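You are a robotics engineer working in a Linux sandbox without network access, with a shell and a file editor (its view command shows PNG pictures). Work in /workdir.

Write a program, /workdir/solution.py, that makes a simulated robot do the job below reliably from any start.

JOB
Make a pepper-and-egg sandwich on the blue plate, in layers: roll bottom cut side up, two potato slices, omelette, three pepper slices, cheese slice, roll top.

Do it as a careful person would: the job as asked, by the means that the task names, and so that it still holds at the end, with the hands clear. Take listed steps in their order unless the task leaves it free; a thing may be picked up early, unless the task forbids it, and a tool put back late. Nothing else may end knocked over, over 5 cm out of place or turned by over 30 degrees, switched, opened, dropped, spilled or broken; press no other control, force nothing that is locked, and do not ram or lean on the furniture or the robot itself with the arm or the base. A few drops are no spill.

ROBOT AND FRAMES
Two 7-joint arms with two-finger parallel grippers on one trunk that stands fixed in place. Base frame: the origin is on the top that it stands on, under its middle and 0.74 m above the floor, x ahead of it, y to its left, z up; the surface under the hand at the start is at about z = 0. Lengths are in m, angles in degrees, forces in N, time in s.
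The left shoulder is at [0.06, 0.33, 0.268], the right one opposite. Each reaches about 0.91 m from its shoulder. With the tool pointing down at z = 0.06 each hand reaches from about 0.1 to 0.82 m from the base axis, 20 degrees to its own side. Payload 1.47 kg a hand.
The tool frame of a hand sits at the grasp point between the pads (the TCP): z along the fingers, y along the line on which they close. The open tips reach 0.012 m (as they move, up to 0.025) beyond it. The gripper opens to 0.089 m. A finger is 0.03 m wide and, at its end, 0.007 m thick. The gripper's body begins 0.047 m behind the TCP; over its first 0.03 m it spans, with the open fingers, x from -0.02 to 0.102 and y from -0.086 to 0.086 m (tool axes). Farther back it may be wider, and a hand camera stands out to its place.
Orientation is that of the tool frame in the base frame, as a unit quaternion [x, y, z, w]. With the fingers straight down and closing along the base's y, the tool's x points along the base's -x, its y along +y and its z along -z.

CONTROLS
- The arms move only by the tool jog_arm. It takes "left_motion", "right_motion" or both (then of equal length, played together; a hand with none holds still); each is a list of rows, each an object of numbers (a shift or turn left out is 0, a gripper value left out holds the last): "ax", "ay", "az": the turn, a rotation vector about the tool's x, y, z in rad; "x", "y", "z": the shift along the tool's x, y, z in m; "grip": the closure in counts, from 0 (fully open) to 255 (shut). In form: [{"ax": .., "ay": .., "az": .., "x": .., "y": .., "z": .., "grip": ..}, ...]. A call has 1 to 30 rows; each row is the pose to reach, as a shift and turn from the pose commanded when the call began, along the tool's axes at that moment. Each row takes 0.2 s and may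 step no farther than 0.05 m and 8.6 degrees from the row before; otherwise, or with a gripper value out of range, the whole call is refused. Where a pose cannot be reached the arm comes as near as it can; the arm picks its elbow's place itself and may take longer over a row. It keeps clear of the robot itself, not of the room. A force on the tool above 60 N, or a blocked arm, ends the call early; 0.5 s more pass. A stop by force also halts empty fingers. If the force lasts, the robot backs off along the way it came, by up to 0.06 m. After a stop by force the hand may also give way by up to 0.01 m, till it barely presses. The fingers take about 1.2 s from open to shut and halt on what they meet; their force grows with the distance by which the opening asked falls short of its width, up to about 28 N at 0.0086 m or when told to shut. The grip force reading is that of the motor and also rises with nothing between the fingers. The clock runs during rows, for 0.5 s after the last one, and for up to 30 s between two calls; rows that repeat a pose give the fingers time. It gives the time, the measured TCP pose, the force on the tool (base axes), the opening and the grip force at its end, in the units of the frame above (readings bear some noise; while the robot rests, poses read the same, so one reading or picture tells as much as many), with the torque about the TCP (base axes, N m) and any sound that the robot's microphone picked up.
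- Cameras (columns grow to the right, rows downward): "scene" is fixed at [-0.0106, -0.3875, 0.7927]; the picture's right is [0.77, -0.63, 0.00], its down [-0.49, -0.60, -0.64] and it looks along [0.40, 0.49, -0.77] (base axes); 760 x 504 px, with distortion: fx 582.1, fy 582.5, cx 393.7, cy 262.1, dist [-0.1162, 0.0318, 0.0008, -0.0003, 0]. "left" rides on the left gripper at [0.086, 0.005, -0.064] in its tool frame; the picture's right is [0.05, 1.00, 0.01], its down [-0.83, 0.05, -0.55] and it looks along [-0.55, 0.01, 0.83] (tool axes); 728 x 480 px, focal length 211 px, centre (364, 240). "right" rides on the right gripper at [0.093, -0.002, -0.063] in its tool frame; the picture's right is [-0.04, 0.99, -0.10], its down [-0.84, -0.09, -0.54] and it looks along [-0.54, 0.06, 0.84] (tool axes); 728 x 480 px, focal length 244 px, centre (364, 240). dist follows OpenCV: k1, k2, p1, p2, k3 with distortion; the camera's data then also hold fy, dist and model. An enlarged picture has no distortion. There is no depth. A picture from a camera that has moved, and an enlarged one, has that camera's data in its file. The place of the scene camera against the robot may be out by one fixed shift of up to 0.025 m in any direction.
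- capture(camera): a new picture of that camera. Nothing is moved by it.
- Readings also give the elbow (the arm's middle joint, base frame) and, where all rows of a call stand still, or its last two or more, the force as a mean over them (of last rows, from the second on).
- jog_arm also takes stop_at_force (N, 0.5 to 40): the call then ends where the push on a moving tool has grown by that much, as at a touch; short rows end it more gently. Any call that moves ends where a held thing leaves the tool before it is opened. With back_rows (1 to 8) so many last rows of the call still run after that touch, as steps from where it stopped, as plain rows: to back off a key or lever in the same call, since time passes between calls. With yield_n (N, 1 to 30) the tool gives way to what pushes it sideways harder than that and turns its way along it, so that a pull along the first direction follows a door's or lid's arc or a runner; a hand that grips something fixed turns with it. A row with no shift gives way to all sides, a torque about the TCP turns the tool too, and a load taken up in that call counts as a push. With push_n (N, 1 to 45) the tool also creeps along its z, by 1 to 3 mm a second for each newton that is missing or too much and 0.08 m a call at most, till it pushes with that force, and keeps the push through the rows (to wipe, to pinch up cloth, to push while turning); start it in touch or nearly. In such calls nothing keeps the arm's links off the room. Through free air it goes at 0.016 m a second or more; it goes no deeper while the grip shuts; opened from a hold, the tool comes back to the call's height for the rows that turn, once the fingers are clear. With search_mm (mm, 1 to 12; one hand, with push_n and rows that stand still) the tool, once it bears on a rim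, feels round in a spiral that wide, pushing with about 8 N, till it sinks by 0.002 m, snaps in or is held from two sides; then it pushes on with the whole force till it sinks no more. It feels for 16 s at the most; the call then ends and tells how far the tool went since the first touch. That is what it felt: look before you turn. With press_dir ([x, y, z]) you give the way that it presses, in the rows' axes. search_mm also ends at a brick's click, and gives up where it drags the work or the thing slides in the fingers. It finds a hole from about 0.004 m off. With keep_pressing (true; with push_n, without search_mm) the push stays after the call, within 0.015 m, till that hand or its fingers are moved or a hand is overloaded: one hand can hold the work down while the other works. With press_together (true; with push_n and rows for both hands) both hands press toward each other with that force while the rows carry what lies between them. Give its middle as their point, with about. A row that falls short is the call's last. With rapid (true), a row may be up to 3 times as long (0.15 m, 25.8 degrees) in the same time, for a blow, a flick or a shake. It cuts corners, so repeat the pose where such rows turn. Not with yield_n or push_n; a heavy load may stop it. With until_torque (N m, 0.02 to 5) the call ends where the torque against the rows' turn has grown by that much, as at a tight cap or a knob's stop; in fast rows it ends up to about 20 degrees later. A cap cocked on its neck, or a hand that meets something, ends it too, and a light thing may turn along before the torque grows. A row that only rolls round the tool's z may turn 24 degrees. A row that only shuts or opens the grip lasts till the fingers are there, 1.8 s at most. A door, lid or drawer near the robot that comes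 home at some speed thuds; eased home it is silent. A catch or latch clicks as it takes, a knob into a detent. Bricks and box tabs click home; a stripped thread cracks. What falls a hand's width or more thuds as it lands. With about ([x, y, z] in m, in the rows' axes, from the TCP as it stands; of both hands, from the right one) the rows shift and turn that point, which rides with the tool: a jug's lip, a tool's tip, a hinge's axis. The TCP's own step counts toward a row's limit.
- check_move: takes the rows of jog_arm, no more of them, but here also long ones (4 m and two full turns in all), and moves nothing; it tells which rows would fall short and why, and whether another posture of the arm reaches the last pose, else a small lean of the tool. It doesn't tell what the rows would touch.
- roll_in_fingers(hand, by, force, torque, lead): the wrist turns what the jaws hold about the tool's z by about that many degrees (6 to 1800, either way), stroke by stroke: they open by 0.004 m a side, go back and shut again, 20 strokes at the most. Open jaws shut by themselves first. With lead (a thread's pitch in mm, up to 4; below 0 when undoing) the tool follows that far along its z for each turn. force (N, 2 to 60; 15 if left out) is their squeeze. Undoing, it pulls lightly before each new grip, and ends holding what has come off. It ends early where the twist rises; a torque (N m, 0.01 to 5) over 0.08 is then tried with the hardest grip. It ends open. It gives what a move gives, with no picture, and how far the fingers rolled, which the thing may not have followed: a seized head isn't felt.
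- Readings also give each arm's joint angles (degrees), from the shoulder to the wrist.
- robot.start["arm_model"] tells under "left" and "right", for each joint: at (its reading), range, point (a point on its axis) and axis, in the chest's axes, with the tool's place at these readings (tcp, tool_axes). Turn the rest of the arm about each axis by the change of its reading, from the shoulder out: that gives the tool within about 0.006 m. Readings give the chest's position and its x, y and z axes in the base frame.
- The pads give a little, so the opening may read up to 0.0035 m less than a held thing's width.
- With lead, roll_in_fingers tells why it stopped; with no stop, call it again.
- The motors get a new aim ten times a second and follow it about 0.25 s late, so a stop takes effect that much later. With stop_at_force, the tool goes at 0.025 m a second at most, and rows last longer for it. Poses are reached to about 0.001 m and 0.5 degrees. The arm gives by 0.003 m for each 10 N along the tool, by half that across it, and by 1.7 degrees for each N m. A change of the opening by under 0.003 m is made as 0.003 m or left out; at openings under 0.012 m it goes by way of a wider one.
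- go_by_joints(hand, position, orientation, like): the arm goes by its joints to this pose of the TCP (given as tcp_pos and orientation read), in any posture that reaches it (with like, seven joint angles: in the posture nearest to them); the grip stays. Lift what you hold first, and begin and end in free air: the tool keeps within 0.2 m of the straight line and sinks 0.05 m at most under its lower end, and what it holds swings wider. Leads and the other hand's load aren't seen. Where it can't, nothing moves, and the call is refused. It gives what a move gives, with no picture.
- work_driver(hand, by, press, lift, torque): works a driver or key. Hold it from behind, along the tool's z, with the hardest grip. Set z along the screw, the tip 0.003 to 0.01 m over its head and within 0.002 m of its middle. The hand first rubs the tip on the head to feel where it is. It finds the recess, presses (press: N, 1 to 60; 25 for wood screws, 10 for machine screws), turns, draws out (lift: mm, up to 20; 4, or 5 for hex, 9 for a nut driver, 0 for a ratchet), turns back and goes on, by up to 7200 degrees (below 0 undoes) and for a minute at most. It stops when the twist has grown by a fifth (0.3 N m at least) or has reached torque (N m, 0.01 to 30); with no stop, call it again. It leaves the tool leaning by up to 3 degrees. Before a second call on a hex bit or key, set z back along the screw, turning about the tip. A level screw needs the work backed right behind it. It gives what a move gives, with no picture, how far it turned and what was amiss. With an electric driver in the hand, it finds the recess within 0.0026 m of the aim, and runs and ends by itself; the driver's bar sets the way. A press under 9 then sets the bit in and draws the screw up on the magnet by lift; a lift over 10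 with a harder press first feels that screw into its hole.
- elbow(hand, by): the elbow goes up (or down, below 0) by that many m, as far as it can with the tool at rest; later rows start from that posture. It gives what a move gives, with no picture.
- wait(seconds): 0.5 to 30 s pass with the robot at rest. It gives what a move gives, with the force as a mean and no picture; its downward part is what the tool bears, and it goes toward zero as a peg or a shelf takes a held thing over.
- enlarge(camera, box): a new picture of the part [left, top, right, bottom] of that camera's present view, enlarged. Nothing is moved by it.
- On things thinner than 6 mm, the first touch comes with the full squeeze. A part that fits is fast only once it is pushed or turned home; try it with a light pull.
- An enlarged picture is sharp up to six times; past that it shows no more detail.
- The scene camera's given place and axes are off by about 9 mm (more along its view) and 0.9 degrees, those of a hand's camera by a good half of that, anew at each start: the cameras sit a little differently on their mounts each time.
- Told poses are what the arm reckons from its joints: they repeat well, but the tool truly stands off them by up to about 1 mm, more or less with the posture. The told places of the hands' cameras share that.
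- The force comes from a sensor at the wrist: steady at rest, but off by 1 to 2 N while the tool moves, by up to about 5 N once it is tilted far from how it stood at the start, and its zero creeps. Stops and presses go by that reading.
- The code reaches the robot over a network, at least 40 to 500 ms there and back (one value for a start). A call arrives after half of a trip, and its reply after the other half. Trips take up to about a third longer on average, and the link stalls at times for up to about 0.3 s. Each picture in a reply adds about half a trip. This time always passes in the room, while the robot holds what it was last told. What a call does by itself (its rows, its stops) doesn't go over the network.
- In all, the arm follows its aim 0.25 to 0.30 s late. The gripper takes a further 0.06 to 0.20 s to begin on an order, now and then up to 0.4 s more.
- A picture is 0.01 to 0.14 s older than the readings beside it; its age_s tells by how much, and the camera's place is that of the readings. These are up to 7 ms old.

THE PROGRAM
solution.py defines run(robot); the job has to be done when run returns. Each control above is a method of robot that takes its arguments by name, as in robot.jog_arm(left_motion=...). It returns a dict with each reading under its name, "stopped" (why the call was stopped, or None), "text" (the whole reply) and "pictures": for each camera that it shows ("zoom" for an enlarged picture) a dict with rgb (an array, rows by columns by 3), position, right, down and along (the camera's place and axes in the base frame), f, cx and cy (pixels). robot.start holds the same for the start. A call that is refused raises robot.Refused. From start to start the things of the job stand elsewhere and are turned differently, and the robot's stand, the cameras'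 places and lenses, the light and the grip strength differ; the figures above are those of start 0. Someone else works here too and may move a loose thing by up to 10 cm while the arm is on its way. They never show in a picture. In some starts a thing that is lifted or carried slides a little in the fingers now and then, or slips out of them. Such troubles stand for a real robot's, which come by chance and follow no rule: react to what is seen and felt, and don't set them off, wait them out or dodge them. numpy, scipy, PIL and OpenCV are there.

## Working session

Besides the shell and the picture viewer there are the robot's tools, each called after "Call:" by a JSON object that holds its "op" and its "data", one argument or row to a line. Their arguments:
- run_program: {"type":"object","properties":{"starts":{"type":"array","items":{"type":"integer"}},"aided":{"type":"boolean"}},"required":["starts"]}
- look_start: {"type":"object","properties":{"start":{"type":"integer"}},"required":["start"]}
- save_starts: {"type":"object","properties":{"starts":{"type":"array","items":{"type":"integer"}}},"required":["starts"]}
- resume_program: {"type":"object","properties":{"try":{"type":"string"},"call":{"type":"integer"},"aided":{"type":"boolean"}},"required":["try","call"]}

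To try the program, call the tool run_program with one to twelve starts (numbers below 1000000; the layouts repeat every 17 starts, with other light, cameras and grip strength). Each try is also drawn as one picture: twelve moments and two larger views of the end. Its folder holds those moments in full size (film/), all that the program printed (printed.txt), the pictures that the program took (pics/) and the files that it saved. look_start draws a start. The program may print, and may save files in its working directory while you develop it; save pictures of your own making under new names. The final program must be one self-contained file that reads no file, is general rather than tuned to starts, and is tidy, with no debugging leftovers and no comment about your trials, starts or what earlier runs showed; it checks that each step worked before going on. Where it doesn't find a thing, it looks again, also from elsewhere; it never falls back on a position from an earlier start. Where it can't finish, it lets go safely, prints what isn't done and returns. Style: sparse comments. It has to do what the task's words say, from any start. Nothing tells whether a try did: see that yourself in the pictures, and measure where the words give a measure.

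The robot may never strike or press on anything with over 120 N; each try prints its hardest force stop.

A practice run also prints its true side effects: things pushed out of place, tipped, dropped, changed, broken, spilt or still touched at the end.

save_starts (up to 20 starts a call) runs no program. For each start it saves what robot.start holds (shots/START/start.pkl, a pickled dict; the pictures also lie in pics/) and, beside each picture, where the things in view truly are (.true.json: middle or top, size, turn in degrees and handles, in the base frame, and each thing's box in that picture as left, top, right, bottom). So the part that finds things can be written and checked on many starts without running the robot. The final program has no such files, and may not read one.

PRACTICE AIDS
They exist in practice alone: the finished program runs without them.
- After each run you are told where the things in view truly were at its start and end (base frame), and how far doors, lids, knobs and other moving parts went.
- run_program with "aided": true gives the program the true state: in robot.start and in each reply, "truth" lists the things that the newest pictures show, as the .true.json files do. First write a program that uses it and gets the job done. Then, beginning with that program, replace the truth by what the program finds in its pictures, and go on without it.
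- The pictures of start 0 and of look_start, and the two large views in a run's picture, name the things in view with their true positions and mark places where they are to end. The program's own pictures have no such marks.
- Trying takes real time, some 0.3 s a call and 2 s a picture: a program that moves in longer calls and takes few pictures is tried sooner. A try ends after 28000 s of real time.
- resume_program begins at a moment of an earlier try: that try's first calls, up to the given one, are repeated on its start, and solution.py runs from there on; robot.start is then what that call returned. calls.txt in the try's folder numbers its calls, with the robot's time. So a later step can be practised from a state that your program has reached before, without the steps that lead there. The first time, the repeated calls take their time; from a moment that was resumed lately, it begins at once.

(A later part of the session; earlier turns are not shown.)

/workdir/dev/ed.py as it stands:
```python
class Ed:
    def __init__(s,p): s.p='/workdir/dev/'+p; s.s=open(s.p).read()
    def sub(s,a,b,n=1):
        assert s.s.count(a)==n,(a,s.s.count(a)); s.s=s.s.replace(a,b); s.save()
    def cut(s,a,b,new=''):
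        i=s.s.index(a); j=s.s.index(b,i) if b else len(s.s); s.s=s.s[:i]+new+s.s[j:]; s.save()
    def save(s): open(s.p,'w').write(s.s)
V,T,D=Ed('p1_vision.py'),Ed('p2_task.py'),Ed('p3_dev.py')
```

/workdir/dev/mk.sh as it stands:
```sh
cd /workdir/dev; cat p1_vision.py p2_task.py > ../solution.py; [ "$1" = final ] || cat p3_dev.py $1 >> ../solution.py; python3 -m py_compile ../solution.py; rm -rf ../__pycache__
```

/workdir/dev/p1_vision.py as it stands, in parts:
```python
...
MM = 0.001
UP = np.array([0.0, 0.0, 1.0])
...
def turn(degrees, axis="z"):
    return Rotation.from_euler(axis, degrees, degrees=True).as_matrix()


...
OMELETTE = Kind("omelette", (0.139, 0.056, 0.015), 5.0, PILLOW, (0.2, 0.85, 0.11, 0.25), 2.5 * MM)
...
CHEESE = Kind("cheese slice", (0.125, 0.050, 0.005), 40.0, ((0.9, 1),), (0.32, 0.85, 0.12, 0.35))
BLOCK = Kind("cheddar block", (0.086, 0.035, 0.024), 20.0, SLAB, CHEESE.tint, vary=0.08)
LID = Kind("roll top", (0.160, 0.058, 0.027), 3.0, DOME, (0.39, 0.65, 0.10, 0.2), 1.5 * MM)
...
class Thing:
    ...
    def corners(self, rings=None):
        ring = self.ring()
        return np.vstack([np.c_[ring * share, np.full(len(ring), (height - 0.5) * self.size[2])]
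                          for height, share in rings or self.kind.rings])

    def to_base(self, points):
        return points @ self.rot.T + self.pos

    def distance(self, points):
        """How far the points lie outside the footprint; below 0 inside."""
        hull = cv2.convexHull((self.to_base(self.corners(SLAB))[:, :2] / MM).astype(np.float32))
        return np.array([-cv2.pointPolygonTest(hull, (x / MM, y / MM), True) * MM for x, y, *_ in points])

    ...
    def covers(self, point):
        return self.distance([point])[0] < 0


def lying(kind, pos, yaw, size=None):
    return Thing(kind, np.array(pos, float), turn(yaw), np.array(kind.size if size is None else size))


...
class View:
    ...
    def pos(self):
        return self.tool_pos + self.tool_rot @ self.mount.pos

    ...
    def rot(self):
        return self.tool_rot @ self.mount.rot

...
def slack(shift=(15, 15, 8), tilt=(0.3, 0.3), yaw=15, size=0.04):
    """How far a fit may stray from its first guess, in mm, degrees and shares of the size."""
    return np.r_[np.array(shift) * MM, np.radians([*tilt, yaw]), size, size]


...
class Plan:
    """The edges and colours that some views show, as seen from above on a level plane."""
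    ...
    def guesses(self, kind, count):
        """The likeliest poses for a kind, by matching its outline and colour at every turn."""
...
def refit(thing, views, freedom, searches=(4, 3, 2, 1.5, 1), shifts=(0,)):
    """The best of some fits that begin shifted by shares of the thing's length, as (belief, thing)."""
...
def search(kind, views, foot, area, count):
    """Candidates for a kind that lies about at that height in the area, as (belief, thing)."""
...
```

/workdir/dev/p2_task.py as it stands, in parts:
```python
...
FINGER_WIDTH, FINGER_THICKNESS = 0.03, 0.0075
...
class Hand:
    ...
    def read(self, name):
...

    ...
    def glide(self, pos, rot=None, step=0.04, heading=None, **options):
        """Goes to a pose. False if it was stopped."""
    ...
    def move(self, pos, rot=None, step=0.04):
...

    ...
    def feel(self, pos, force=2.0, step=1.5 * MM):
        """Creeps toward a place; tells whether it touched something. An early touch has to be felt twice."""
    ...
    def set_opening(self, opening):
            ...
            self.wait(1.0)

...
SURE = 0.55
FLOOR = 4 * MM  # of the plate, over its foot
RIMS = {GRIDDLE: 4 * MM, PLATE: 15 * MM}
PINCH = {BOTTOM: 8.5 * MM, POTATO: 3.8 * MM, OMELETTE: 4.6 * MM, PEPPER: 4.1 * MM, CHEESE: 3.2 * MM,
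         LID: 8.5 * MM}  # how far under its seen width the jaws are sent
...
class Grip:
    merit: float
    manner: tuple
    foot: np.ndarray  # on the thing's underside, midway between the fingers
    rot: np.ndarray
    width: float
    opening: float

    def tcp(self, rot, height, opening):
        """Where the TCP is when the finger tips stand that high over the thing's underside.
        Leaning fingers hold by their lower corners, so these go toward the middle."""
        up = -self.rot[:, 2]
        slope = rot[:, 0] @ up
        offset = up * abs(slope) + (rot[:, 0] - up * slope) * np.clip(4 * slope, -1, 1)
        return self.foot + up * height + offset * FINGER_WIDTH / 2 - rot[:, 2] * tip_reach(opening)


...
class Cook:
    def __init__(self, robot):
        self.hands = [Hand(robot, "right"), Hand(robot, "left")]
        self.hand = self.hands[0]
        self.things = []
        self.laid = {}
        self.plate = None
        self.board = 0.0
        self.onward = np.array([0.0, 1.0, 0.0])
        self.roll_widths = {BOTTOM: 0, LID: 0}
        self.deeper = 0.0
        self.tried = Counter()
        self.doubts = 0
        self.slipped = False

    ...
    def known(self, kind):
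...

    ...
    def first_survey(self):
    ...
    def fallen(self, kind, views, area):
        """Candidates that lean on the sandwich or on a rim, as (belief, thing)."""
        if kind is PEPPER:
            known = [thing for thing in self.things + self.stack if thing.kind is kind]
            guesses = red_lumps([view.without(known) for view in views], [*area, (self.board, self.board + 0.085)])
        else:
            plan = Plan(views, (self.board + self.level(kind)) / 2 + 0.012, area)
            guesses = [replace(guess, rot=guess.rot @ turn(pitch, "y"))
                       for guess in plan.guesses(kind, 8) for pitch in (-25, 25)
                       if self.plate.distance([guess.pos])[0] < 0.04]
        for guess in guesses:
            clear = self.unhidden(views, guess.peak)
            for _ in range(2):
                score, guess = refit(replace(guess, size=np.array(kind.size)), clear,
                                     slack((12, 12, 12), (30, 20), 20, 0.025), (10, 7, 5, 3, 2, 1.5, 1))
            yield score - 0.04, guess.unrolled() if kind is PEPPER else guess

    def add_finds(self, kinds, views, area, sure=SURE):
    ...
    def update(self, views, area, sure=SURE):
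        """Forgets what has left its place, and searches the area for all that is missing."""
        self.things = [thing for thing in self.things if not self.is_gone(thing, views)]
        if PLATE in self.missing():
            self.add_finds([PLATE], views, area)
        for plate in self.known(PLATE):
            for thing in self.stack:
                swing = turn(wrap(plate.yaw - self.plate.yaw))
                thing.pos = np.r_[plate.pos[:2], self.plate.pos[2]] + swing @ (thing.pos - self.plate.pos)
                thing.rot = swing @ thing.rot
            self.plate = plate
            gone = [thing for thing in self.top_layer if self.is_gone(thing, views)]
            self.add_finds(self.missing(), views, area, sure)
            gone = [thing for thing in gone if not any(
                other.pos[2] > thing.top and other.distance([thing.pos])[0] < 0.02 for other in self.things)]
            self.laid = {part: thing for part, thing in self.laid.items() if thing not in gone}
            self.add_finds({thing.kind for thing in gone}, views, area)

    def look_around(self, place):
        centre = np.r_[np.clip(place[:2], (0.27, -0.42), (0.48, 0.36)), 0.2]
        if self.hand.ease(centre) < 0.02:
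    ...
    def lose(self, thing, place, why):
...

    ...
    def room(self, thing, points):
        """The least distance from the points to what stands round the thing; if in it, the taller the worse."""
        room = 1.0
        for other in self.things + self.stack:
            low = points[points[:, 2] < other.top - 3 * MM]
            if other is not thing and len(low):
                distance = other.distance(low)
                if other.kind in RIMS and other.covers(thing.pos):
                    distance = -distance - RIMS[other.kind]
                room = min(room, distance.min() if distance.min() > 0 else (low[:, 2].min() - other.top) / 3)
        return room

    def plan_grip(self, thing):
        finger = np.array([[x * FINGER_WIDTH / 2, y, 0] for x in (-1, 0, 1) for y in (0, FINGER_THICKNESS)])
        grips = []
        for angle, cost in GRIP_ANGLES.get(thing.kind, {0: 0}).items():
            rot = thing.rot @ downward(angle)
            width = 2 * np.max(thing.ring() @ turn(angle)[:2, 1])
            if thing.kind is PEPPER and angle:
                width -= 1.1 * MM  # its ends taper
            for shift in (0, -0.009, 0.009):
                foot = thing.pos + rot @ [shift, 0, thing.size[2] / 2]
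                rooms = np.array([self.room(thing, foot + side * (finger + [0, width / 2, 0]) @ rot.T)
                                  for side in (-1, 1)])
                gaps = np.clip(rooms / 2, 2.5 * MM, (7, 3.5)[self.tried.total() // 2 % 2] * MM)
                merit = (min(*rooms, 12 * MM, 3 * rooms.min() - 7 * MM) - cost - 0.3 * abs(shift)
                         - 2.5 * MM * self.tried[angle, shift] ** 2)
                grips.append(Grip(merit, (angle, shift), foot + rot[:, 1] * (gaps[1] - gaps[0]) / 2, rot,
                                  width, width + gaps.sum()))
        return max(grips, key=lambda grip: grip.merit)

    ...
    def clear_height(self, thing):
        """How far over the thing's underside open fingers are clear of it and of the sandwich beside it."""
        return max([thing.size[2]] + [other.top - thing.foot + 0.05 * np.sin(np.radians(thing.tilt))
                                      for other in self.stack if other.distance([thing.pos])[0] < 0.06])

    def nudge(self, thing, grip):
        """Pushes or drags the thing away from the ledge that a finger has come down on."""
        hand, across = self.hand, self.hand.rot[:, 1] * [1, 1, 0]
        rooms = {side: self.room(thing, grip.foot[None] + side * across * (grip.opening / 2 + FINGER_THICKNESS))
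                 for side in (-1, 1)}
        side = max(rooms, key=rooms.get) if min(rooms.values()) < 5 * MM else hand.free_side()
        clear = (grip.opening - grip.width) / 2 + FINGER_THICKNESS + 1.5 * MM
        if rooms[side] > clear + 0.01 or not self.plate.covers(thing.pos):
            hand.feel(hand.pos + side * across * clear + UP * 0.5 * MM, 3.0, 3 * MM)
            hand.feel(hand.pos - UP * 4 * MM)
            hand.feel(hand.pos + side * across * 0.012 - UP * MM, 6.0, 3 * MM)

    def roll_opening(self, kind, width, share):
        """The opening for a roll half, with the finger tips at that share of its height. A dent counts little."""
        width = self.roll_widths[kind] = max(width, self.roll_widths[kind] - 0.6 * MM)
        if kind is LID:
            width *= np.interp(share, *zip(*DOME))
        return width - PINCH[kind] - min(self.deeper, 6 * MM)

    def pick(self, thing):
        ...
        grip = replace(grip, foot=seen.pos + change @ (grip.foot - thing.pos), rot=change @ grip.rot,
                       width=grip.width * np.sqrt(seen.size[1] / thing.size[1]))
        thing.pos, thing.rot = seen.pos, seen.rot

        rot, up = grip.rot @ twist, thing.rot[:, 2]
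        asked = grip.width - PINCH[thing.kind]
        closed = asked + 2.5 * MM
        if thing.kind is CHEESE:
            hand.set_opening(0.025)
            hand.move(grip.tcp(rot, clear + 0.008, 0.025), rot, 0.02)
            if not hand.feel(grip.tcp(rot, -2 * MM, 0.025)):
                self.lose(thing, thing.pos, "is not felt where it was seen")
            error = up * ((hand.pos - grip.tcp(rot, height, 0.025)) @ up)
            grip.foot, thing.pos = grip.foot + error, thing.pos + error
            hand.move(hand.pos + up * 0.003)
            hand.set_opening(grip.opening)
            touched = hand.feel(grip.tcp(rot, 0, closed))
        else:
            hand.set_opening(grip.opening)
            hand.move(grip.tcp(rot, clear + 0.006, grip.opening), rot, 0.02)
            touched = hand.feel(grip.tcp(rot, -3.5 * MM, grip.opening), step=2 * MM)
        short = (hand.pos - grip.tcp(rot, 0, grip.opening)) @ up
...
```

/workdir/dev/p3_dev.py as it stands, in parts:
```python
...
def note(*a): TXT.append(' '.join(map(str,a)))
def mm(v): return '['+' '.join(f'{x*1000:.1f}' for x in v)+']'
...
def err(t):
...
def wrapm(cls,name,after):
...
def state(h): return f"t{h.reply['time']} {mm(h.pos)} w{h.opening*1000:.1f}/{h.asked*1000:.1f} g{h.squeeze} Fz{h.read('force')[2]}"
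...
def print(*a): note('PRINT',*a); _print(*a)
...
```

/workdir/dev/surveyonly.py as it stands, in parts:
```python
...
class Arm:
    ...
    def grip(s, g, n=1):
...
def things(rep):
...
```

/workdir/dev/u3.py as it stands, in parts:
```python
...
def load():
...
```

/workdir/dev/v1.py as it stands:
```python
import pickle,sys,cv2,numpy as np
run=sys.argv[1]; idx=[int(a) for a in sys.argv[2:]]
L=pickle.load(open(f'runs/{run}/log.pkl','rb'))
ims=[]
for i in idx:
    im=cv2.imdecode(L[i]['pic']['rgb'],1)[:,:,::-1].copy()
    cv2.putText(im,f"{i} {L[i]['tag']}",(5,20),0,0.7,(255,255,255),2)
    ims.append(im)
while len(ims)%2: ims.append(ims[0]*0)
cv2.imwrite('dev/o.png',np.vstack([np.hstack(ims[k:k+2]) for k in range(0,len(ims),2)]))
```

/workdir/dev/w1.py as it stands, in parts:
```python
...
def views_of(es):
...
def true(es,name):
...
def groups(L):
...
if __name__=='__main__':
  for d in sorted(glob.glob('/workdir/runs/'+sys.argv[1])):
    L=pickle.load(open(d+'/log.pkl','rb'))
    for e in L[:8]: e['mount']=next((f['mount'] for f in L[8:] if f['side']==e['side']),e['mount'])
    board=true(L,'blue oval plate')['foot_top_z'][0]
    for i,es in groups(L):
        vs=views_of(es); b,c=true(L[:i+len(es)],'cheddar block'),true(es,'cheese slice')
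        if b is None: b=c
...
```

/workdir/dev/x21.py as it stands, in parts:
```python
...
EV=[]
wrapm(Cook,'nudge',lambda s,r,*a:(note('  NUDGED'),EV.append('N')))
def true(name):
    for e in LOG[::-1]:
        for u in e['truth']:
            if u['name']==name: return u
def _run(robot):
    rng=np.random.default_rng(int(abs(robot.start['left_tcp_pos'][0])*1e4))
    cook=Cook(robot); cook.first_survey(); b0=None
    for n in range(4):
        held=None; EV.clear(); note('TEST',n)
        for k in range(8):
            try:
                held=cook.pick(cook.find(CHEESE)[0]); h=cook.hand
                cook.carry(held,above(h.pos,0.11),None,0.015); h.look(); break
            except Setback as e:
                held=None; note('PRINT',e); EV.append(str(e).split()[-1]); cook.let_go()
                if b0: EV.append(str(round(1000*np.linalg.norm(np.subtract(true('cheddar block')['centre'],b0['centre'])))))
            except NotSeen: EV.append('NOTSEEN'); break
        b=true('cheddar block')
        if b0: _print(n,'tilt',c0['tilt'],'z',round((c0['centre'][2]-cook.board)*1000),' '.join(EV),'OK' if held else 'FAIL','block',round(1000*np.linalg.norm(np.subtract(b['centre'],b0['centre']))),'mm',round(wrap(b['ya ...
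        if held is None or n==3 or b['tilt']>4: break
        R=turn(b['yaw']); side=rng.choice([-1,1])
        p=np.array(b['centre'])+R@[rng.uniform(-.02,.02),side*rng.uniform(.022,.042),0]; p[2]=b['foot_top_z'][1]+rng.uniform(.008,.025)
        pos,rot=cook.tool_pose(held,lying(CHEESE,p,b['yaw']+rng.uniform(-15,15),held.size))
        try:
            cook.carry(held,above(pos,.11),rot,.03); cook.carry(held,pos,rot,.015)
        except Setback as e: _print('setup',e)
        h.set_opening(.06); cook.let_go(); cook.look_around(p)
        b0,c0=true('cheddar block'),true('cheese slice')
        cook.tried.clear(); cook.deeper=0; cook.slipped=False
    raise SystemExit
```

```bash
cd /workdir/dev; cat > w2.py <<'E'
from w1 import *
KS=[BLOCK,replace(BLOCK,rings=((0.96,0.99),)),replace(BLOCK,squareness=40.),replace(BLOCK,rough=1.8*MM),replace(BLOCK,contrast=(0.5,1.5,1.5))]
R=[]
for d in sorted(glob.glob('/workdir/runs/'+sys.argv[1])):
    L=pickle.load(open(d+'/log.pkl','rb'))
    board=true(L,'blue oval plate')['foot_top_z'][0]
    for i,es in groups(L):
        vs=views_of(es); b,c=true(L[:i+len(es)],'cheddar block'),true(es,'cheese slice')
        if i==0 or b['tilt']>10: continue
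        area=[(m-.22,m+.22) for m in c['centre'][:2]]
        r=[]
        for K in KS:
            f=sorted(search(K,vs,board,area,7),key=lambda p:-p[0])
            r.append((max([s for s,t in f if np.linalg.norm(t.pos-b['centre'])<.007]+[0]),max(s for s,t in f if np.linalg.norm(t.pos-b['centre'])>=.007)))
        R.append(r)
        if c['tilt']>10:
            gs=[replace(g,rot=g.rot@turn(a,'x')) for g in Plan(vs,board+.017,area).guesses(CHEESE,8) for a in (-30,30)]
            out=[]
            for g in gs:
                for _ in range(2): s,g=refit(replace(g,size=np.array(CHEESE.size)),vs,slack((12,12,12),(30,20),20,.025),(10,7,5,3,2,1.5,1))
                out.append((round(s,2),round(np.linalg.norm(g.pos-c['centre'])*1000)))
            print(i,sorted(out)[::-1][:4])
R=np.array(R)
for k in range(len(KS)): print(k,np.percentile(R[:,k,0],[0,10,50]).round(2),np.percentile(R[:,k,1],[50,90,100]).round(2))
E
time python3 w2.py '092*'
```

```text
11 [(np.float64(0.92), 1), (np.float64(0.92), 1), (np.float64(0.55), 40), (np.float64(0.54), 40)]
14 [(np.float64(0.84), 2), (np.float64(0.51), 198), (np.float64(0.5), 203), (np.float64(0.49), 203)]
23 [(np.float64(0.92), 1), (np.float64(0.92), 0), (np.float64(0.54), 220), (np.float64(0.54), 41)]
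27 [(np.float64(0.92), 1), (np.float64(0.92), 1), (np.float64(0.55), 41), (np.float64(0.53), 218)]
31 [(np.float64(0.91), 1), (np.float64(0.91), 1), (np.float64(0.91), 1), (np.float64(0.59), 25)]
34 [(np.float64(0.84), 2), (np.float64(0.49), 201), (np.float64(0.49), 199), (np.float64(0.49), 196)]
0 [0.56 0.64 0.74] [0.44 0.56 0.59]
1 [0.57 0.69 0.84] [0.5  0.67 0.7 ]
2 [0.54 0.63 0.74] [0.44 0.57 0.65]
3 [0.58 0.69 0.75] [0.51 0.6  0.66]
4 [0.   0.62 0.71] [0.45 0.59 0.76]
real	1m0.200s
user	1m0.102s
sys	0m0.240s
```

```bash
cd /workdir/dev; python3 - <<'E'
from ed import *
T.sub('''        self.things = []
        self.laid = {}''','''        self.things = []
        self.blocks = []
        self.laid = {}''')
T.sub('''            self.add_finds({thing.kind for thing in gone}, views, area)
''','''            self.add_finds({thing.kind for thing in gone}, views, area)
        self.blocks = [block for score, block in search(BLOCK, views, self.board, area, 7)
                       if score > SURE - 0.05 and not any(thing.covers(block.pos) for thing in self.things)]
''')
T.sub('''"""Candidates that lean on the sandwich or on a rim, as (belief, thing)."""''','''"""Candidates that lean on the sandwich, on a rim or on the cheddar block, as (belief, thing)."""''')
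T.sub('''                       if self.plate.distance([guess.pos])[0] < 0.04]
''','''                       if self.plate.distance([guess.pos])[0] < 0.04]
        if kind is CHEESE:
            guesses += [replace(guess, rot=guess.rot @ turn(roll, "x"))
                        for guess in Plan(views, self.board + 0.017, area).guesses(kind, 8) for roll in (-30, 30)]
''')
T.sub('''        for other in self.things + self.stack:
            low =''','''        for other in self.things + self.stack + self.blocks:
            low =''')
T.sub('''    merit: float
    manner''','''    merit: float
    room: float
    manner''')
T.sub('''                grips.append(Grip(merit, (angle, shift), foot + rot[:, 1] * (gaps[1] - gaps[0]) / 2, rot,
                                  width, width + gaps.sum()))''','''                grips.append(Grip(merit, rooms.min(), (angle, shift), foot + rot[:, 1] * (gaps[1] - gaps[0]) / 2,
                                  rot, width, width + gaps.sum()))''')
T.sub('''        """How far over the thing's underside open fingers are clear of it and of the sandwich beside it."""''','''        """How far over the thing's underside open fingers are clear of it and of what towers beside it."""''')
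T.sub('''for other in self.stack if other.distance([thing.pos])[0] < 0.06])''','''for other in self.stack + self.blocks if other.distance([thing.pos])[0] < 0.06])''')
T.sub('''        if rooms[side] > clear + 0.01 or not self.plate.covers(thing.pos):
''','''        ahead = grip.foot + side * across * (grip.opening / 2 + clear)
        delicate = self.plate.covers(thing.pos) or any(block.distance([ahead])[0] < 0.025 for block in self.blocks)
        if rooms[side] > clear + 0.01 or not delicate:
''')
T.sub('''    def roll_opening(self''','''    def is_hemmed_in(self, thing, grip):
        return ((grip.room < 5 * MM or abs(thing.rot[2, 1]) > 0.3) and thing.pos[2] < self.board + 0.02
                and not self.plate.covers(thing.pos) and self.tried.total() < 6)

    def slide_out(self, thing):
        """With the finger tips on the slice, draws it to the nearest place where they will have room beside it."""
        self.things.remove(thing)
        flat = lying(thing.kind, np.r_[thing.pos[:2], self.board + thing.size[2] / 2], thing.yaw, thing.size)
        edge = flat.to_base(flat.corners())

        def merit(shift):
            swept = np.vstack([edge + share * shift for share in (0.3, 0.65, 1)])
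            overlap = sum(max(-other.distance(swept).min(), 0) * (0.3 if other.kind is LID else 3)
                          for other in self.things + self.blocks)
            return self.plan_grip(replace(flat, pos=flat.pos + shift)).merit - overlap - 0.15 * np.linalg.norm(shift)

        shift = max((turn(flat.yaw + angle)[:, 0] * length for angle in range(0, 360, 30)
                     for length in (0.02, 0.04, 0.07)), key=merit)
        hand = self.hand
        with suppress(OutOfReach):
            hand.glide(hand.pos + flat.pos - thing.pos + shift, step=1.5 * MM, push_n=2.5,
                       press_dir=(-hand.rot[2]).tolist())
        hand.glide(hand.pos + UP * 0.03)

    def roll_opening(self''')
T.sub('''            hand.set_opening(0.025)
            hand.move(grip.tcp(rot, clear + 0.008, 0.025), rot, 0.02)
            if not hand.feel(grip.tcp(rot, -2 * MM, 0.025)):
                self.lose(thing, thing.pos, "is not felt where it was seen")
            error = up * ((hand.pos - grip.tcp(rot, height, 0.025)) @ up)
''','''            hand.set_opening(NARROW)
            hand.move(grip.tcp(rot, clear + 0.008, NARROW), rot, 0.02)
            if not hand.feel(grip.tcp(rot, -2 * MM, NARROW)):
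                self.lose(thing, thing.pos, "is not felt where it was seen")
            if self.is_hemmed_in(thing, grip):
                self.slide_out(thing)
                self.lose(thing, thing.pos, "was hemmed in")
            error = up * ((hand.pos - grip.tcp(rot, height, NARROW)) @ up)
''')
T.sub('''FLOOR = 4 * MM  # of the plate, over its foot
''','''FLOOR = 4 * MM  # of the plate, over its foot
NARROW = 16 * MM  # the opening for feeling a slice's face
''')
E
python3 - <<'E'
s=open('x21.py').read()
s=s.replace("def true(","wrapm(Cook,'slide_out',lambda s,r,*a:(note('  SLID'),EV.append('S')))\nwrapm(Hand,'jog',lambda s,r,rows,**k:'push_n' in k and note('  PUSH',len(rows),mm([rows[-1][a] for a in 'xyz']),s.reply['stopped'],state(s)))\nwrapm(Cook,'update',lambda s,r,*a:[note('    BLOCK',err(b)) for b in s.blocks])\n_af=Cook.add_finds\nimport inspect\ndef true(")
s=s.replace("\n_af=Cook.add_finds\nimport inspect","")
s=s.replace("cook.first_survey(); b0=None","cook.first_survey(); b0=None; cook.laid[5]=lying(OMELETTE,cook.plate.pos,cook.plate.yaw); _ig=cook.is_gone; cook.is_gone=lambda t,*a:t not in cook.stack and _ig(t,*a)")
open('x21.py','w').write(s)
E
cd ..; bash dev/mk.sh x21.py
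```

```text
(no output)
```

Call:
{"op": "run_program", "data": {
  "starts": [714016,714009,714004,714005],
  "aided": true
}}

```text
start 714016: the program ran to its end; ended at 578 s after 294 calls; force stops 0; side effects: sub cheese is still touched; picture: runs/093_start714016/film.png
truly, at the start (base frame, m): roll bottom middle [0.55, 0.145, 0.01], turned 51.0 degrees; potato slice middle [0.336, -0.313, 0.015], turned 149.0 degrees; potato slice middle [0.411, -0.296, 0.015], turned -28.0 degrees; omelette middle [0.264, -0.225, 0.016], turned -98.0 degrees; roasted pepper slice middle [0.349, -0.164, 0.013], turned 68.0 degrees; roasted pepper slice middle [0.382, -0.189, 0.013], turned 47.0 degrees; roasted pepper slice middle [0.438, -0.199, 0.013], turned -150.0 degrees; cheese slice middle [0.3, 0.245, 0.033], turned -104.0 degrees; roll top middle [0.4, 0.252, 0.019], turned -84.0 degrees; blue oval plate middle [0.341, 0.025, 0.014], turned -92.0 degrees; cheddar block middle [0.296, 0.247, 0.018], turned 84.0 degrees; beech cutting board middle [0.362, -0.008, 0.0], turned -96.0 degrees; black griddle middle [0.334, -0.233, 0.011], turned 84.0 degrees
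truly, at the end (base frame, m): potato slice middle [0.336, -0.313, 0.015], turned 149.0 degrees; potato slice middle [0.411, -0.296, 0.015], turned -28.0 degrees; omelette middle [0.264, -0.225, 0.016], turned -98.0 degrees; cheese slice middle [0.194, 0.267, 0.085], turned -99.0 degrees; roll top middle [0.4, 0.252, 0.019], turned -85.0 degrees; cheddar block middle [0.255, 0.251, 0.018], turned 83.0 degrees; napkin middle [0.123, -0.566, 0.011], its own corners [[0.172, -0.539, -0.006], [0.219, -0.616, -0.006], [0.119, -0.635, -0.006], [0.045, -0.44, -0.006]], 33% lying open; beech cutting board middle [0.362, -0.008, 0.0], turned -96.0 degrees; black griddle middle [0.334, -0.233, 0.011], turned 84.0 degrees
1 tilt 0 z 3 S in 36 S in 36 OK block 39 mm -2 deg tilt 0
2 tilt 0 z 3 S in 0 OK block 1 mm 0 deg tilt 0
3 tilt 0 z -9 S in 0 S in 0 OK block 0 mm 0 deg tilt 0

start 714009: the program ran to its end; ended at 538 s after 294 calls; force stops 0; side effects: sub cheese is still touched; picture: runs/093_start714009/film.png
truly, at the start (base frame, m): roll bottom middle [0.574, 0.147, 0.013], turned -176.0 degrees; potato slice middle [0.363, -0.298, 0.019], turned -179.0 degrees; potato slice middle [0.44, -0.31, 0.019], turned -26.0 degrees; omelette middle [0.298, -0.248, 0.021], turned -98.0 degrees; roasted pepper slice middle [0.367, -0.201, 0.018], turned -54.0 degrees; roasted pepper slice middle [0.414, -0.192, 0.018], turned -79.0 degrees; roasted pepper slice middle [0.46, -0.199, 0.018], turned 125.0 degrees; cheese slice middle [0.3, 0.225, 0.038], turned -174.0 degrees; roll top middle [0.55, 0.281, 0.022], turned -11.0 degrees; blue oval plate middle [0.357, -0.006, 0.018], turned -105.0 degrees; black griddle middle [0.364, -0.255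, 0.016], turned 84.0 degrees; cheddar block middle [0.3, 0.231, 0.022], turned -173.0 degrees; beech cutting board middle [0.376, -0.019, 0.004], turned -94.0 degrees
truly, at the end (base frame, m): roll bottom middle [0.574, 0.147, 0.013], turned -176.0 degrees; potato slice middle [0.363, -0.298, 0.019], turned -179.0 degrees; potato slice middle [0.44, -0.31, 0.019], turned -26.0 degrees; roasted pepper slice middle [0.367, -0.201, 0.018], turned -54.0 degrees; roasted pepper slice middle [0.414, -0.192, 0.018], turned -79.0 degrees; roasted pepper slice middle [0.46, -0.199, 0.018], turned 125.0 degrees; cheese slice middle [0.308, 0.165, 0.09], turned -173.0 degrees; roll top middle [0.55, 0.281, 0.022], turned -11.0 degrees; blue oval plate middle [0.357, -0.006, 0.018], turned -105.0 degrees; cheddar block middle [0.301, 0.227, 0.022], turned -173.0 degrees; beech cutting board middle [0.376, -0.019, 0.004], turned -94.0 degrees; napkin middle [0.157, -0.539, 0.015], its own corners [[0.205, -0.511, -0.001], [0.252, -0.587, -0.001], [0.153, -0.607, -0.001], [0.078, -0.412, -0.001]], 33% lying open; black griddle middle [0.364, -0.255, 0.016], turned 84.0 degrees
1 tilt 32 z 16 S in 1 OK block 2 mm -1 deg tilt 0
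2 tilt 0 z 3 S in 0 OK block 2 mm 1 deg tilt 0
3 tilt 0 z 3 S in 0 OK block 0 mm 0 deg tilt 0

start 714004: the program ran to its end; ended at 503 s after 231 calls; force stops 0; side effects: sub cheese is still touched; picture: runs/093_start714004/film.png
truly, at the start (base frame, m): roll bottom middle [0.531, 0.015, 0.007], turned 113.0 degrees; potato slice middle [0.413, -0.276, 0.012], turned 68.0 degrees; potato slice middle [0.427, -0.2, 0.012], turned -121.0 degrees; omelette middle [0.343, -0.354, 0.014], turned -168.0 degrees; roasted pepper slice middle [0.287, -0.29, 0.011], turned -15.0 degrees; roasted pepper slice middle [0.284, -0.24, 0.011], turned 180.0 degrees; roasted pepper slice middle [0.294, -0.191, 0.011], turned 168.0 degrees; cheese slice middle [0.297, 0.199, 0.029], turned -174.0 degrees; roll top middle [0.465, 0.294, 0.016], turned -10.0 degrees; blue oval plate middle [0.322, -0.023, 0.011], turned -76.0 degrees; black griddle middle [0.363, -0.284, 0.009], turned -177.0 degrees; cheddar block middle [0.294, 0.194, 0.014], turned 161.0 degrees; beech cutting board middle [0.366, -0.052, -0.004], turned -93.0 degrees
truly, at the end (base frame, m): roll bottom middle [0.532, 0.015, 0.007], turned 113.0 degrees; potato slice middle [0.413, -0.276, 0.012], turned 68.0 degrees; potato slice middle [0.427, -0.2, 0.012], turned -121.0 degrees; omelette middle [0.343, -0.354, 0.014], turned -168.0 degrees; cheese slice middle [0.27, 0.137, 0.09], turned -19.0 degrees; roll top middle [0.465, 0.294, 0.016], turned -10.0 degrees; blue oval plate middle [0.322, -0.023, 0.011], turned -76.0 degrees; cheddar block middle [0.294, 0.194, 0.014], turned 161.0 degrees; beech cutting board middle [0.366, -0.052, -0.004], turned -93.0 degrees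; napkin middle [0.089, -0.592, 0.007], its own corners [[0.14, -0.568, -0.009], [0.181, -0.648, -0.009], [0.08, -0.66, -0.009], [0.02, -0.46, -0.009]], 33% lying open; black griddle middle [0.363, -0.284, 0.009], turned -177.0 degrees
1 tilt 0 z 4 S in 0 OK block 1 mm 1 deg tilt 0
2 tilt 0 z 4 S in 0 OK block 0 mm -1 deg tilt 0
3 tilt 0 z 4 S in 0 OK block 1 mm 0 deg tilt 0

start 714005: the program ran to its end; ended at 489 s after 214 calls; force stops 0; side effects: sub cheese is still touched; picture: runs/093_start714005/film.png
truly, at the start (base frame, m): roll bottom middle [0.523, 0.082, 0.006], turned 148.0 degrees; potato slice middle [0.319, -0.36, 0.011], turned -24.0 degrees; potato slice middle [0.406, -0.358, 0.011], turned 11.0 degrees; omelette middle [0.252, -0.319, 0.013], turned -92.0 degrees; roasted pepper slice middle [0.313, -0.282, 0.01], turned -111.0 degrees; roasted pepper slice middle [0.358, -0.269, 0.01], turned 58.0 degrees; roasted pepper slice middle [0.433, -0.26, 0.01], turned -79.0 degrees; cheese slice middle [0.272, 0.159, 0.027], turned -65.0 degrees; roll top middle [0.408, 0.25, 0.015], turned 67.0 degrees; blue oval plate middle [0.311, -0.05, 0.01], turned -105.0 degrees; black griddle middle [0.315, -0.308, 0.008], turned 88.0 degrees; cheddar block middle [0.277, 0.157, 0.013], turned 117.0 degrees; beech cutting board middle [0.334, -0.083, -0.004], turned -92.0 degrees
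truly, at the end (base frame, m): roll bottom middle [0.523, 0.082, 0.006], turned 148.0 degrees; potato slice middle [0.319, -0.36, 0.011], turned -24.0 degrees; potato slice middle [0.406, -0.358, 0.011], turned 11.0 degrees; omelette middle [0.252, -0.319, 0.013], turned -92.0 degrees; roasted pepper slice middle [0.313, -0.282, 0.01], turned -111.0 degrees; roasted pepper slice middle [0.358, -0.269, 0.01], turned 58.0 degrees; roasted pepper slice middle [0.433, -0.26, 0.01], turned -79.0 degrees; cheese slice middle [0.316, 0.204, 0.09], turned -58.0 degrees; roll top middle [0.408, 0.25, 0.015], turned 67.0 degrees; blue oval plate middle [0.311, -0.05, 0.01], turned -105.0 degrees; cheddar block middle [0.273, 0.154, 0.013], turned 121.0 degrees; napkin middle [0.203, -0.637, 0.008], its own corners [[0.247, -0.603, -0.009], [0.305, -0.672, -0.009], [0.209, -0.706, -0.009], [0.107, -0.523, -0.009]], 33% lying open; beech cutting board middle [0.334, -0.083, -0.004], turned -92.0 degrees; black griddle middle [0.315, -0.308, 0.008], turned 88.0 degrees
1 tilt 0 z 2 S in 0 OK block 0 mm 0 deg tilt 0
2 tilt 0 z 2 S in 0 OK block 4 mm 2 deg tilt 0
3 tilt 0 z 2 S in 0 OK block 1 mm 1 deg tilt 0
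```

```bash
cd /workdir; grep -v "^    b.* \(potato\|pepper\|omelette\|griddle\|roll bottom\|blue plate\|roll top\)" runs/093_start714016/notes.txt | sed -n '/update \[11/,$p' | cut -c1-170 | grep -v "settled\|close\|carry"; grep -h PUSH runs/093*/notes.txt; python3 dev/v1.py 093_start714016 11 14 15 19
```

```text
update [11, 12, 13]
    b0.81  cheese slice [339.1 244.6 10.3] y84 t0 s[122.7 48.6] ERR [0.1 -2.4 2.3] y0 t0
    BLOCK cheddar block [295.8 245.2 19.7] y84 t0 s[84.1 34.6] ERR [0.8 -1.8 1.7] y-1 t0
TEST 1
GRIP left (0, 0) merit -31.1 gaps 5.0 lean -0
  #14 confirm b0.82 v1.0 d[-0.8 -0.1 -0.2] cheese slice [339.1 243.8 10.1] y84 t0 s[121.9 48.1] ERR [0.1 -3.2 2.1] y0 t0
  feel True left [0.4 0.5 4.4] t160.2 [339.5 244.3 35.3] w15.7/16.0 g0.1 Fz0.5
  PUSH 27 [0.0 40.0 2.9] None t166.7 [298.8 248.4 35.4] w15.9/16.0 g0.5 Fz4.1
  SLID
update [15, 16, 17]
    b0.88  cheese slice [303.9 248.7 6.5] y84 t0 s[124.6 51.9] ERR [0.9 -1.3 -1.5] y-1 t0
    BLOCK cheddar block [259.1 250.2 16.4] y84 t0 s[85.6 34.7] ERR [0.1 -0.8 -1.6] y-0 t0
PRINT the cheese slice was hemmed in
GRIP left (0, 0) merit -34.0 gaps 9.5 lean -0
  #18 confirm b0.85 v1.0 d[1.2 -0.0 -0.2] cheese slice [304.0 249.9 6.3] y85 t0 s[125.5 50.5] ERR [1.0 -0.1 -1.7] y-0 t0
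  feel True left [-0.0 0.1 8.4] t207.2 [306.2 249.8 35.5] w15.7/16.0 g0.0 Fz0.4
  PUSH 14 [-0.0 -20.0 -0.8] None t210.9 [325.6 247.0 35.4] w15.7/16.0 g0.0 Fz3.1
  SLID
update [19, 20, 21]
    b0.87  cheese slice [316.1 246.5 7.5] y85 t0 s[124.0 51.8] ERR [0.1 -1.5 -0.5] y-1 t0
    BLOCK cheddar block [259.7 249.7 19.0] y84 t0 s[84.5 34.4] ERR [0.7 -1.3 1.0] y-0 t0
PRINT the cheese slice was hemmed in
GRIP left (0, 0.009) merit 3.0 gaps 6.4 lean -0
  #22 confirm b0.91 v1.0 d[0.3 -0.4 -0.2] cheese slice [316.6 246.8 7.3] y85 t0 s[124.9 50.2] ERR [0.6 -1.2 -0.7] y-1 t0
  feel True left [-0.1 -0.6 7.3] t252.0 [316.0 237.2 35.4] w15.7/16.0 g0.0 Fz0.4
  feel False left [0.2 0.1 -0.2] t257.1 [316.3 237.9 27.8] w58.0/58.1 g0.1 Fz-0.2
  #23 confirm b0.86 v1.0 d[-0.9 -0.1 -0.5] cheese slice [316.6 245.9 7.1] y85 t0 s[125.2 49.9] ERR [0.6 -2.1 -0.9] y-1 t0
  pinch 47.8 True t260.3 [316.4 237.9 28.1] w49.9/47.8 g4.6 Fz0.7 left [ 25 -10  -6 169  -3  21 -73]
update [25, 26, 27]
    b0.84  cheese slice [298.3 229.5 8.3] y81 t0 s[123.5 50.5] ERR [0.3 -1.5 0.3] y-1 t0
    BLOCK cheddar block [257.1 249.7 18.7] y83 t0 s[84.3 34.7] ERR [1.1 -1.3 0.7] y0 t0
TEST 2
GRIP left (0, 0) merit -31.8 gaps 9.5 lean -0
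  #28 confirm b0.84 v1.0 d[0.0 0.1 -0.2] cheese slice [298.2 229.6 8.2] y81 t0 s[123.8 49.7] ERR [0.2 -1.4 0.2] y-1 t0
  feel True left [0.5 -0.0 6.3] t309.3 [301.0 229.2 35.3] w15.7/16.0 g0.0 Fz0.3
  PUSH 14 [0.0 -20.0 1.2] None t313.1 [320.3 226.4 35.5] w15.9/16.0 g1.6 Fz3.8
  SLID
update [29, 30, 31]
    b0.90  cheese slice [314.3 226.9 7.5] y82 t0 s[124.0 52.1] ERR [-0.7 -1.1 -0.5] y-0 t0
    BLOCK cheddar block [257.1 249.5 19.0] y83 t0 s[84.1 34.3] ERR [1.1 -1.5 1.0] y0 t0
PRINT the cheese slice was hemmed in
GRIP left (0, -0.009) merit 5.9 gaps 11.3 lean -0
  #32 confirm b0.90 v1.0 d[1.0 -0.5 -0.3] cheese slice [314.9 227.8 7.2] y82 t0 s[124.4 50.4] ERR [-0.1 -0.2 -0.8] y-0 t0
  feel True left [0.7 -0.5 7.5] t353.6 [318.2 236.0 35.5] w15.9/16.0 g0.4 Fz4.1
  feel False left [-0.2 0.7 0.5] t358.9 [317.3 237.2 28.6] w63.5/63.4 g0.1 Fz0.2
  #33 confirm b0.87 v1.0 d[-0.4 0.0 -0.7] cheese slice [314.9 227.4 7.0] y82 t0 s[124.2 49.8] ERR [-0.1 -0.6 -1.0] y-0 t0
  pinch 48.0 True t362.5 [317.3 237.1 28.7] w49.6/48.0 g4.5 Fz0.4 left [ 22 -10  -2 169  -1  21 -78]
update [35, 36, 37]
    b0.76  cheese slice [213.4 263.1 -4.4] y81 t0 s[124.8 49.9] ERR [0.4 -0.9 -0.4] y0 t0
    BLOCK cheddar block [256.2 250.4 17.9] y83 t0 s[86.1 33.8] ERR [1.2 -0.6 -0.1] y0 t0
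TEST 3
GRIP left (0, 0) merit -43.8 gaps 9.5 lean -10
  #38 confirm b0.83 v1.0 d[1.0 0.7 0.1] cheese slice [212.9 264.2 -4.4] y81 t0 s[125.6 49.7] ERR [-0.1 0.2 -0.4] y0 t0
  feel True left [-0.2 0.2 7.7] t439.0 [211.3 270.6 26.3] w15.9/16.0 g0.1 Fz0.3
  PUSH 16 [-1.9 20.0 -11.2] None t441.0 [207.4 270.5 26.4] w15.9/16.0 g0.2 Fz-0.1
  SLID
update [39, 40, 41]
    b0.76  cheese slice [212.7 263.0 -3.3] y81 t0 s[124.4 49.5] ERR [0.7 -1.0 0.7] y-0 t0
    BLOCK cheddar block [255.7 250.1 19.2] y82 t0 s[84.5 33.9] ERR [0.7 -0.9 1.2] y-1 t0
PRINT the cheese slice was hemmed in
GRIP right (0, 0) merit -46.5 gaps 9.5 lean -0
  #42 confirm b0.74 v1.0 d[1.6 -0.5 -0.1] cheese slice [213.4 264.6 -3.4] y81 t0 s[123.8 49.2] ERR [1.4 0.6 0.6] y0 t0
  feel True left [-0.0 0.1 6.2] t496.6 [211.2 265.0 23.6] w15.7/16.0 g0.1 Fz0.4
  PUSH 16 [-0.1 -20.0 -10.4] None t500.8 [191.1 268.2 23.5] w15.7/16.0 g0.0 Fz0.5
  SLID
update [43, 44, 45]
    b0.90  cheese slice [194.6 265.1 -5.9] y81 t0 s[125.4 51.0] ERR [0.6 -0.9 -1.9] y-0 t0
    BLOCK cheddar block [255.9 250.1 16.7] y83 t0 s[86.4 34.4] ERR [0.9 -0.9 -1.3] y0 t0
    BLOCK cheddar block [264.3 304.6 14.3] y81 t0 s[92.3 34.4] ERR [9.3 53.6 -3.7] y-2 t0
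PRINT the cheese slice was hemmed in
GRIP left (0, 0.009) merit 9.3 gaps 7.0 lean -25
  #46 confirm b0.88 v1.0 d[2.5 0.5 0.4] cheese slice [194.5 267.7 -5.5] y81 t0 s[128.3 50.8] ERR [0.5 1.7 -1.5] y-0 t0
  feel True left [0.0 -0.2 9.0] t564.9 [193.5 261.4 28.2] w15.7/16.0 g0.0 Fz-0.5
  feel False left [-0.0 -0.1 0.3] t570.0 [193.6 262.5 21.3] w58.0/58.0 g0.1 Fz-0.7
  #47 confirm b0.81 v1.0 d[0.2 0.3 -0.9] cheese slice [194.2 267.9 -4.5] y81 t0 s[124.8 49.8] ERR [0.2 1.9 -0.5] y-0 t0
  pinch 47.7 True t573.1 [193.6 262.6 21.3] w49.6/47.7 g3.9 Fz-0.4 left [ 32 -25  24 181 -13  40 -36]
  PUSH 14 [9.9 -17.4 1.7] None t180.0 [319.1 251.2 32.4] w16.1/16.0 g0.1 Fz0.4
  PUSH 14 [-0.1 -20.0 0.7] None t304.8 [268.1 133.7 32.4] w16.1/16.0 g0.3 Fz3.1
  PUSH 14 [0.1 -20.0 0.2] None t438.1 [270.2 134.4 32.0] w15.6/16.0 g0.2 Fz2.9
  PUSH 14 [-0.0 20.0 0.3] None t182.3 [218.0 119.3 32.1] w15.6/16.0 g0.0 Fz3.3
  PUSH 14 [-20.0 -0.0 0.8] None t304.7 [320.1 193.8 32.2] w15.6/16.0 g0.0 Fz3.6
  PUSH 14 [-10.0 -17.3 0.4] None t424.0 [319.8 205.3 32.1] w15.6/16.0 g0.1 Fz3.4
  PUSH 28 [20.0 -36.2 -6.2] None t243.3 [316.3 321.3 35.7] w16.3/16.0 g0.2 Fz3.0
  PUSH 14 [0.0 -20.0 -0.7] None t360.2 [287.5 292.2 39.6] w15.9/16.0 g0.1 Fz3.2
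  PUSH 14 [0.0 -20.0 -0.1] None t482.4 [307.3 162.0 39.3] w15.9/16.0 g0.7 Fz3.6
  PUSH 27 [0.0 40.0 2.9] None t166.7 [298.8 248.4 35.4] w15.9/16.0 g0.5 Fz4.1
  PUSH 14 [-0.0 -20.0 -0.8] None t210.9 [325.6 247.0 35.4] w15.7/16.0 g0.0 Fz3.1
  PUSH 14 [0.0 -20.0 1.2] None t313.1 [320.3 226.4 35.5] w15.9/16.0 g1.6 Fz3.8
  PUSH 16 [-1.9 20.0 -11.2] None t441.0 [207.4 270.5 26.4] w15.9/16.0 g0.2 Fz-0.1
  PUSH 16 [-0.1 -20.0 -10.4] None t500.8 [191.1 268.2 23.5] w15.7/16.0 g0.0 Fz0.5
```

View /workdir/dev/o.png

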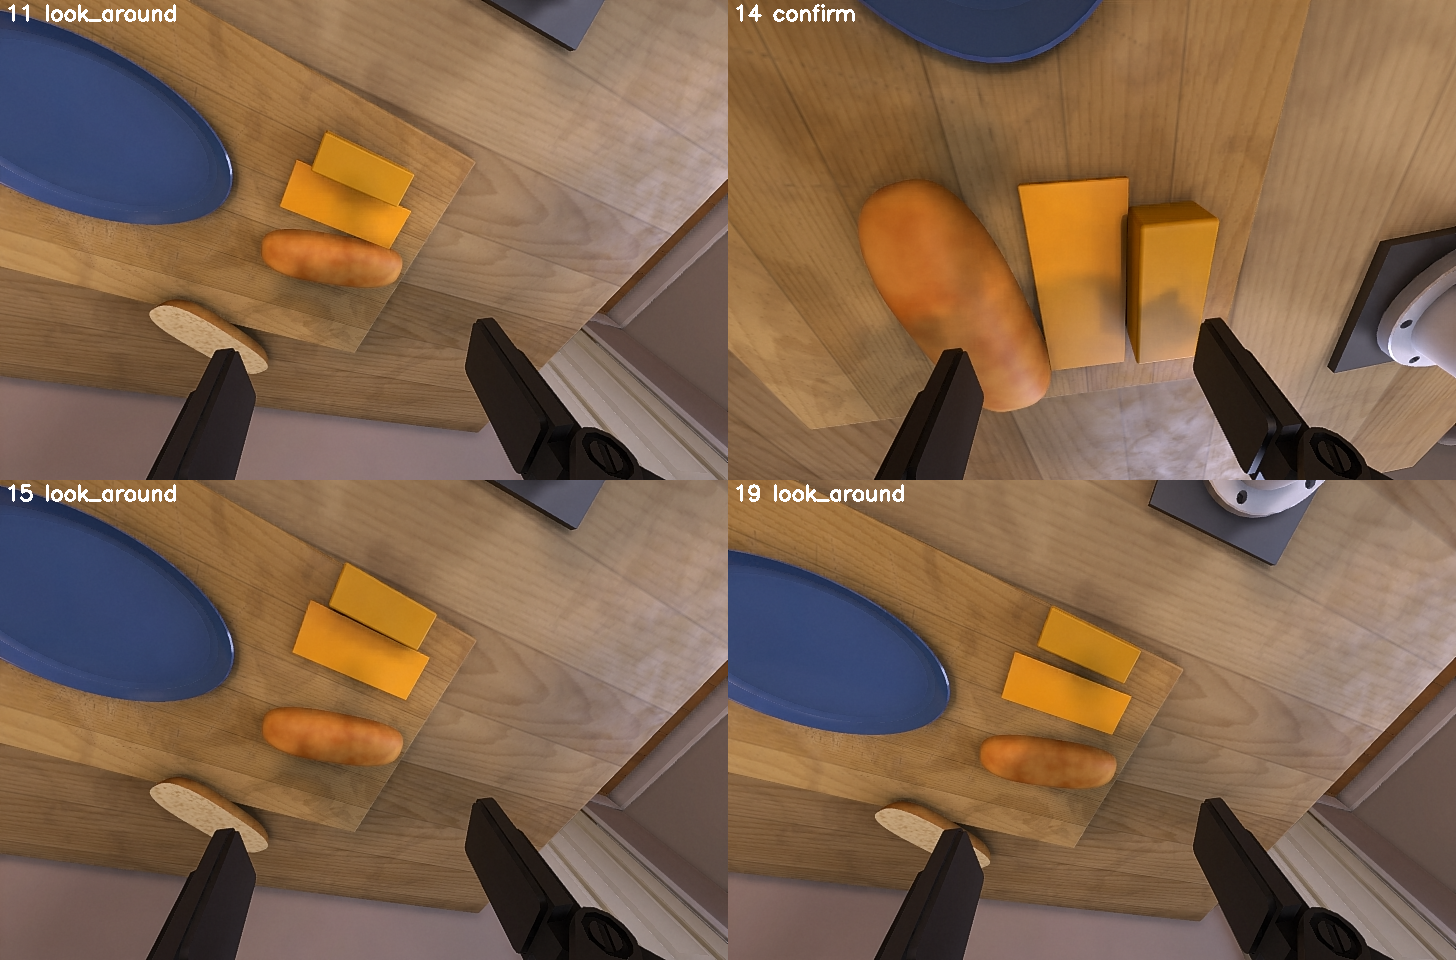

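```bash
cd /workdir/dev; python3 - <<'E'
from ed import *
T.cut('''    def slide_out(self, thing):''','''    def roll_opening(self''','''    def slide_out(self, thing):
        """With the finger tips on the slice, draws it to the nearest place where they will have room beside it.
        Only the roll top may be pushed aside for that."""
        flat = lying(thing.kind, thing.pos - UP * (thing.peak - thing.top), thing.yaw, thing.size)
        edge = flat.to_base(flat.corners())
        spots = flat.to_base(np.array([[x * FINGER_WIDTH / 2, y * (thing.size[1] / 2 + 0.014), 0]
                                       for x in (-1, 1) for y in (-1, 1)]))
        others = [other for other in self.things + self.blocks if other is not thing]

        def overlap(other, shift):
            swept = np.vstack([edge + share * shift for share in (0.25, 0.5, 0.75, 1)])
            return max(-other.distance(spots + shift).min(), 0) + 4 * max(-other.distance(swept).min(), 0)

        def cost(shift):
            return 0.15 * np.linalg.norm(shift) + sum(overlap(other, shift) * (0.03 if other.kind is LID else 1)
                                                      for other in others)

        best = min((turn(flat.yaw + angle)[:, 0] * length for angle in range(0, 360, 30)
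                    for length in (0.025, 0.045, 0.07)), key=cost)
        hand, stops = self.hand, [self.hand.pos + flat.pos - thing.pos + best]
        if any(overlap(lid, best) for lid in self.known(LID)):
            stops.insert(0, stops[0] + 0.02 * best / np.linalg.norm(best))
        with suppress(OutOfReach):
            for stop in stops:
                hand.glide(stop, step=1.5 * MM, push_n=2.5, press_dir=(-hand.rot[2]).tolist())
        hand.glide(hand.pos + UP * 0.03)

''')
E
grep -n "def roll_opening" p2_task.py; cd ..; bash dev/mk.sh x21.py
```

```text
614:    def roll_opening(self, kind, width, share):
```

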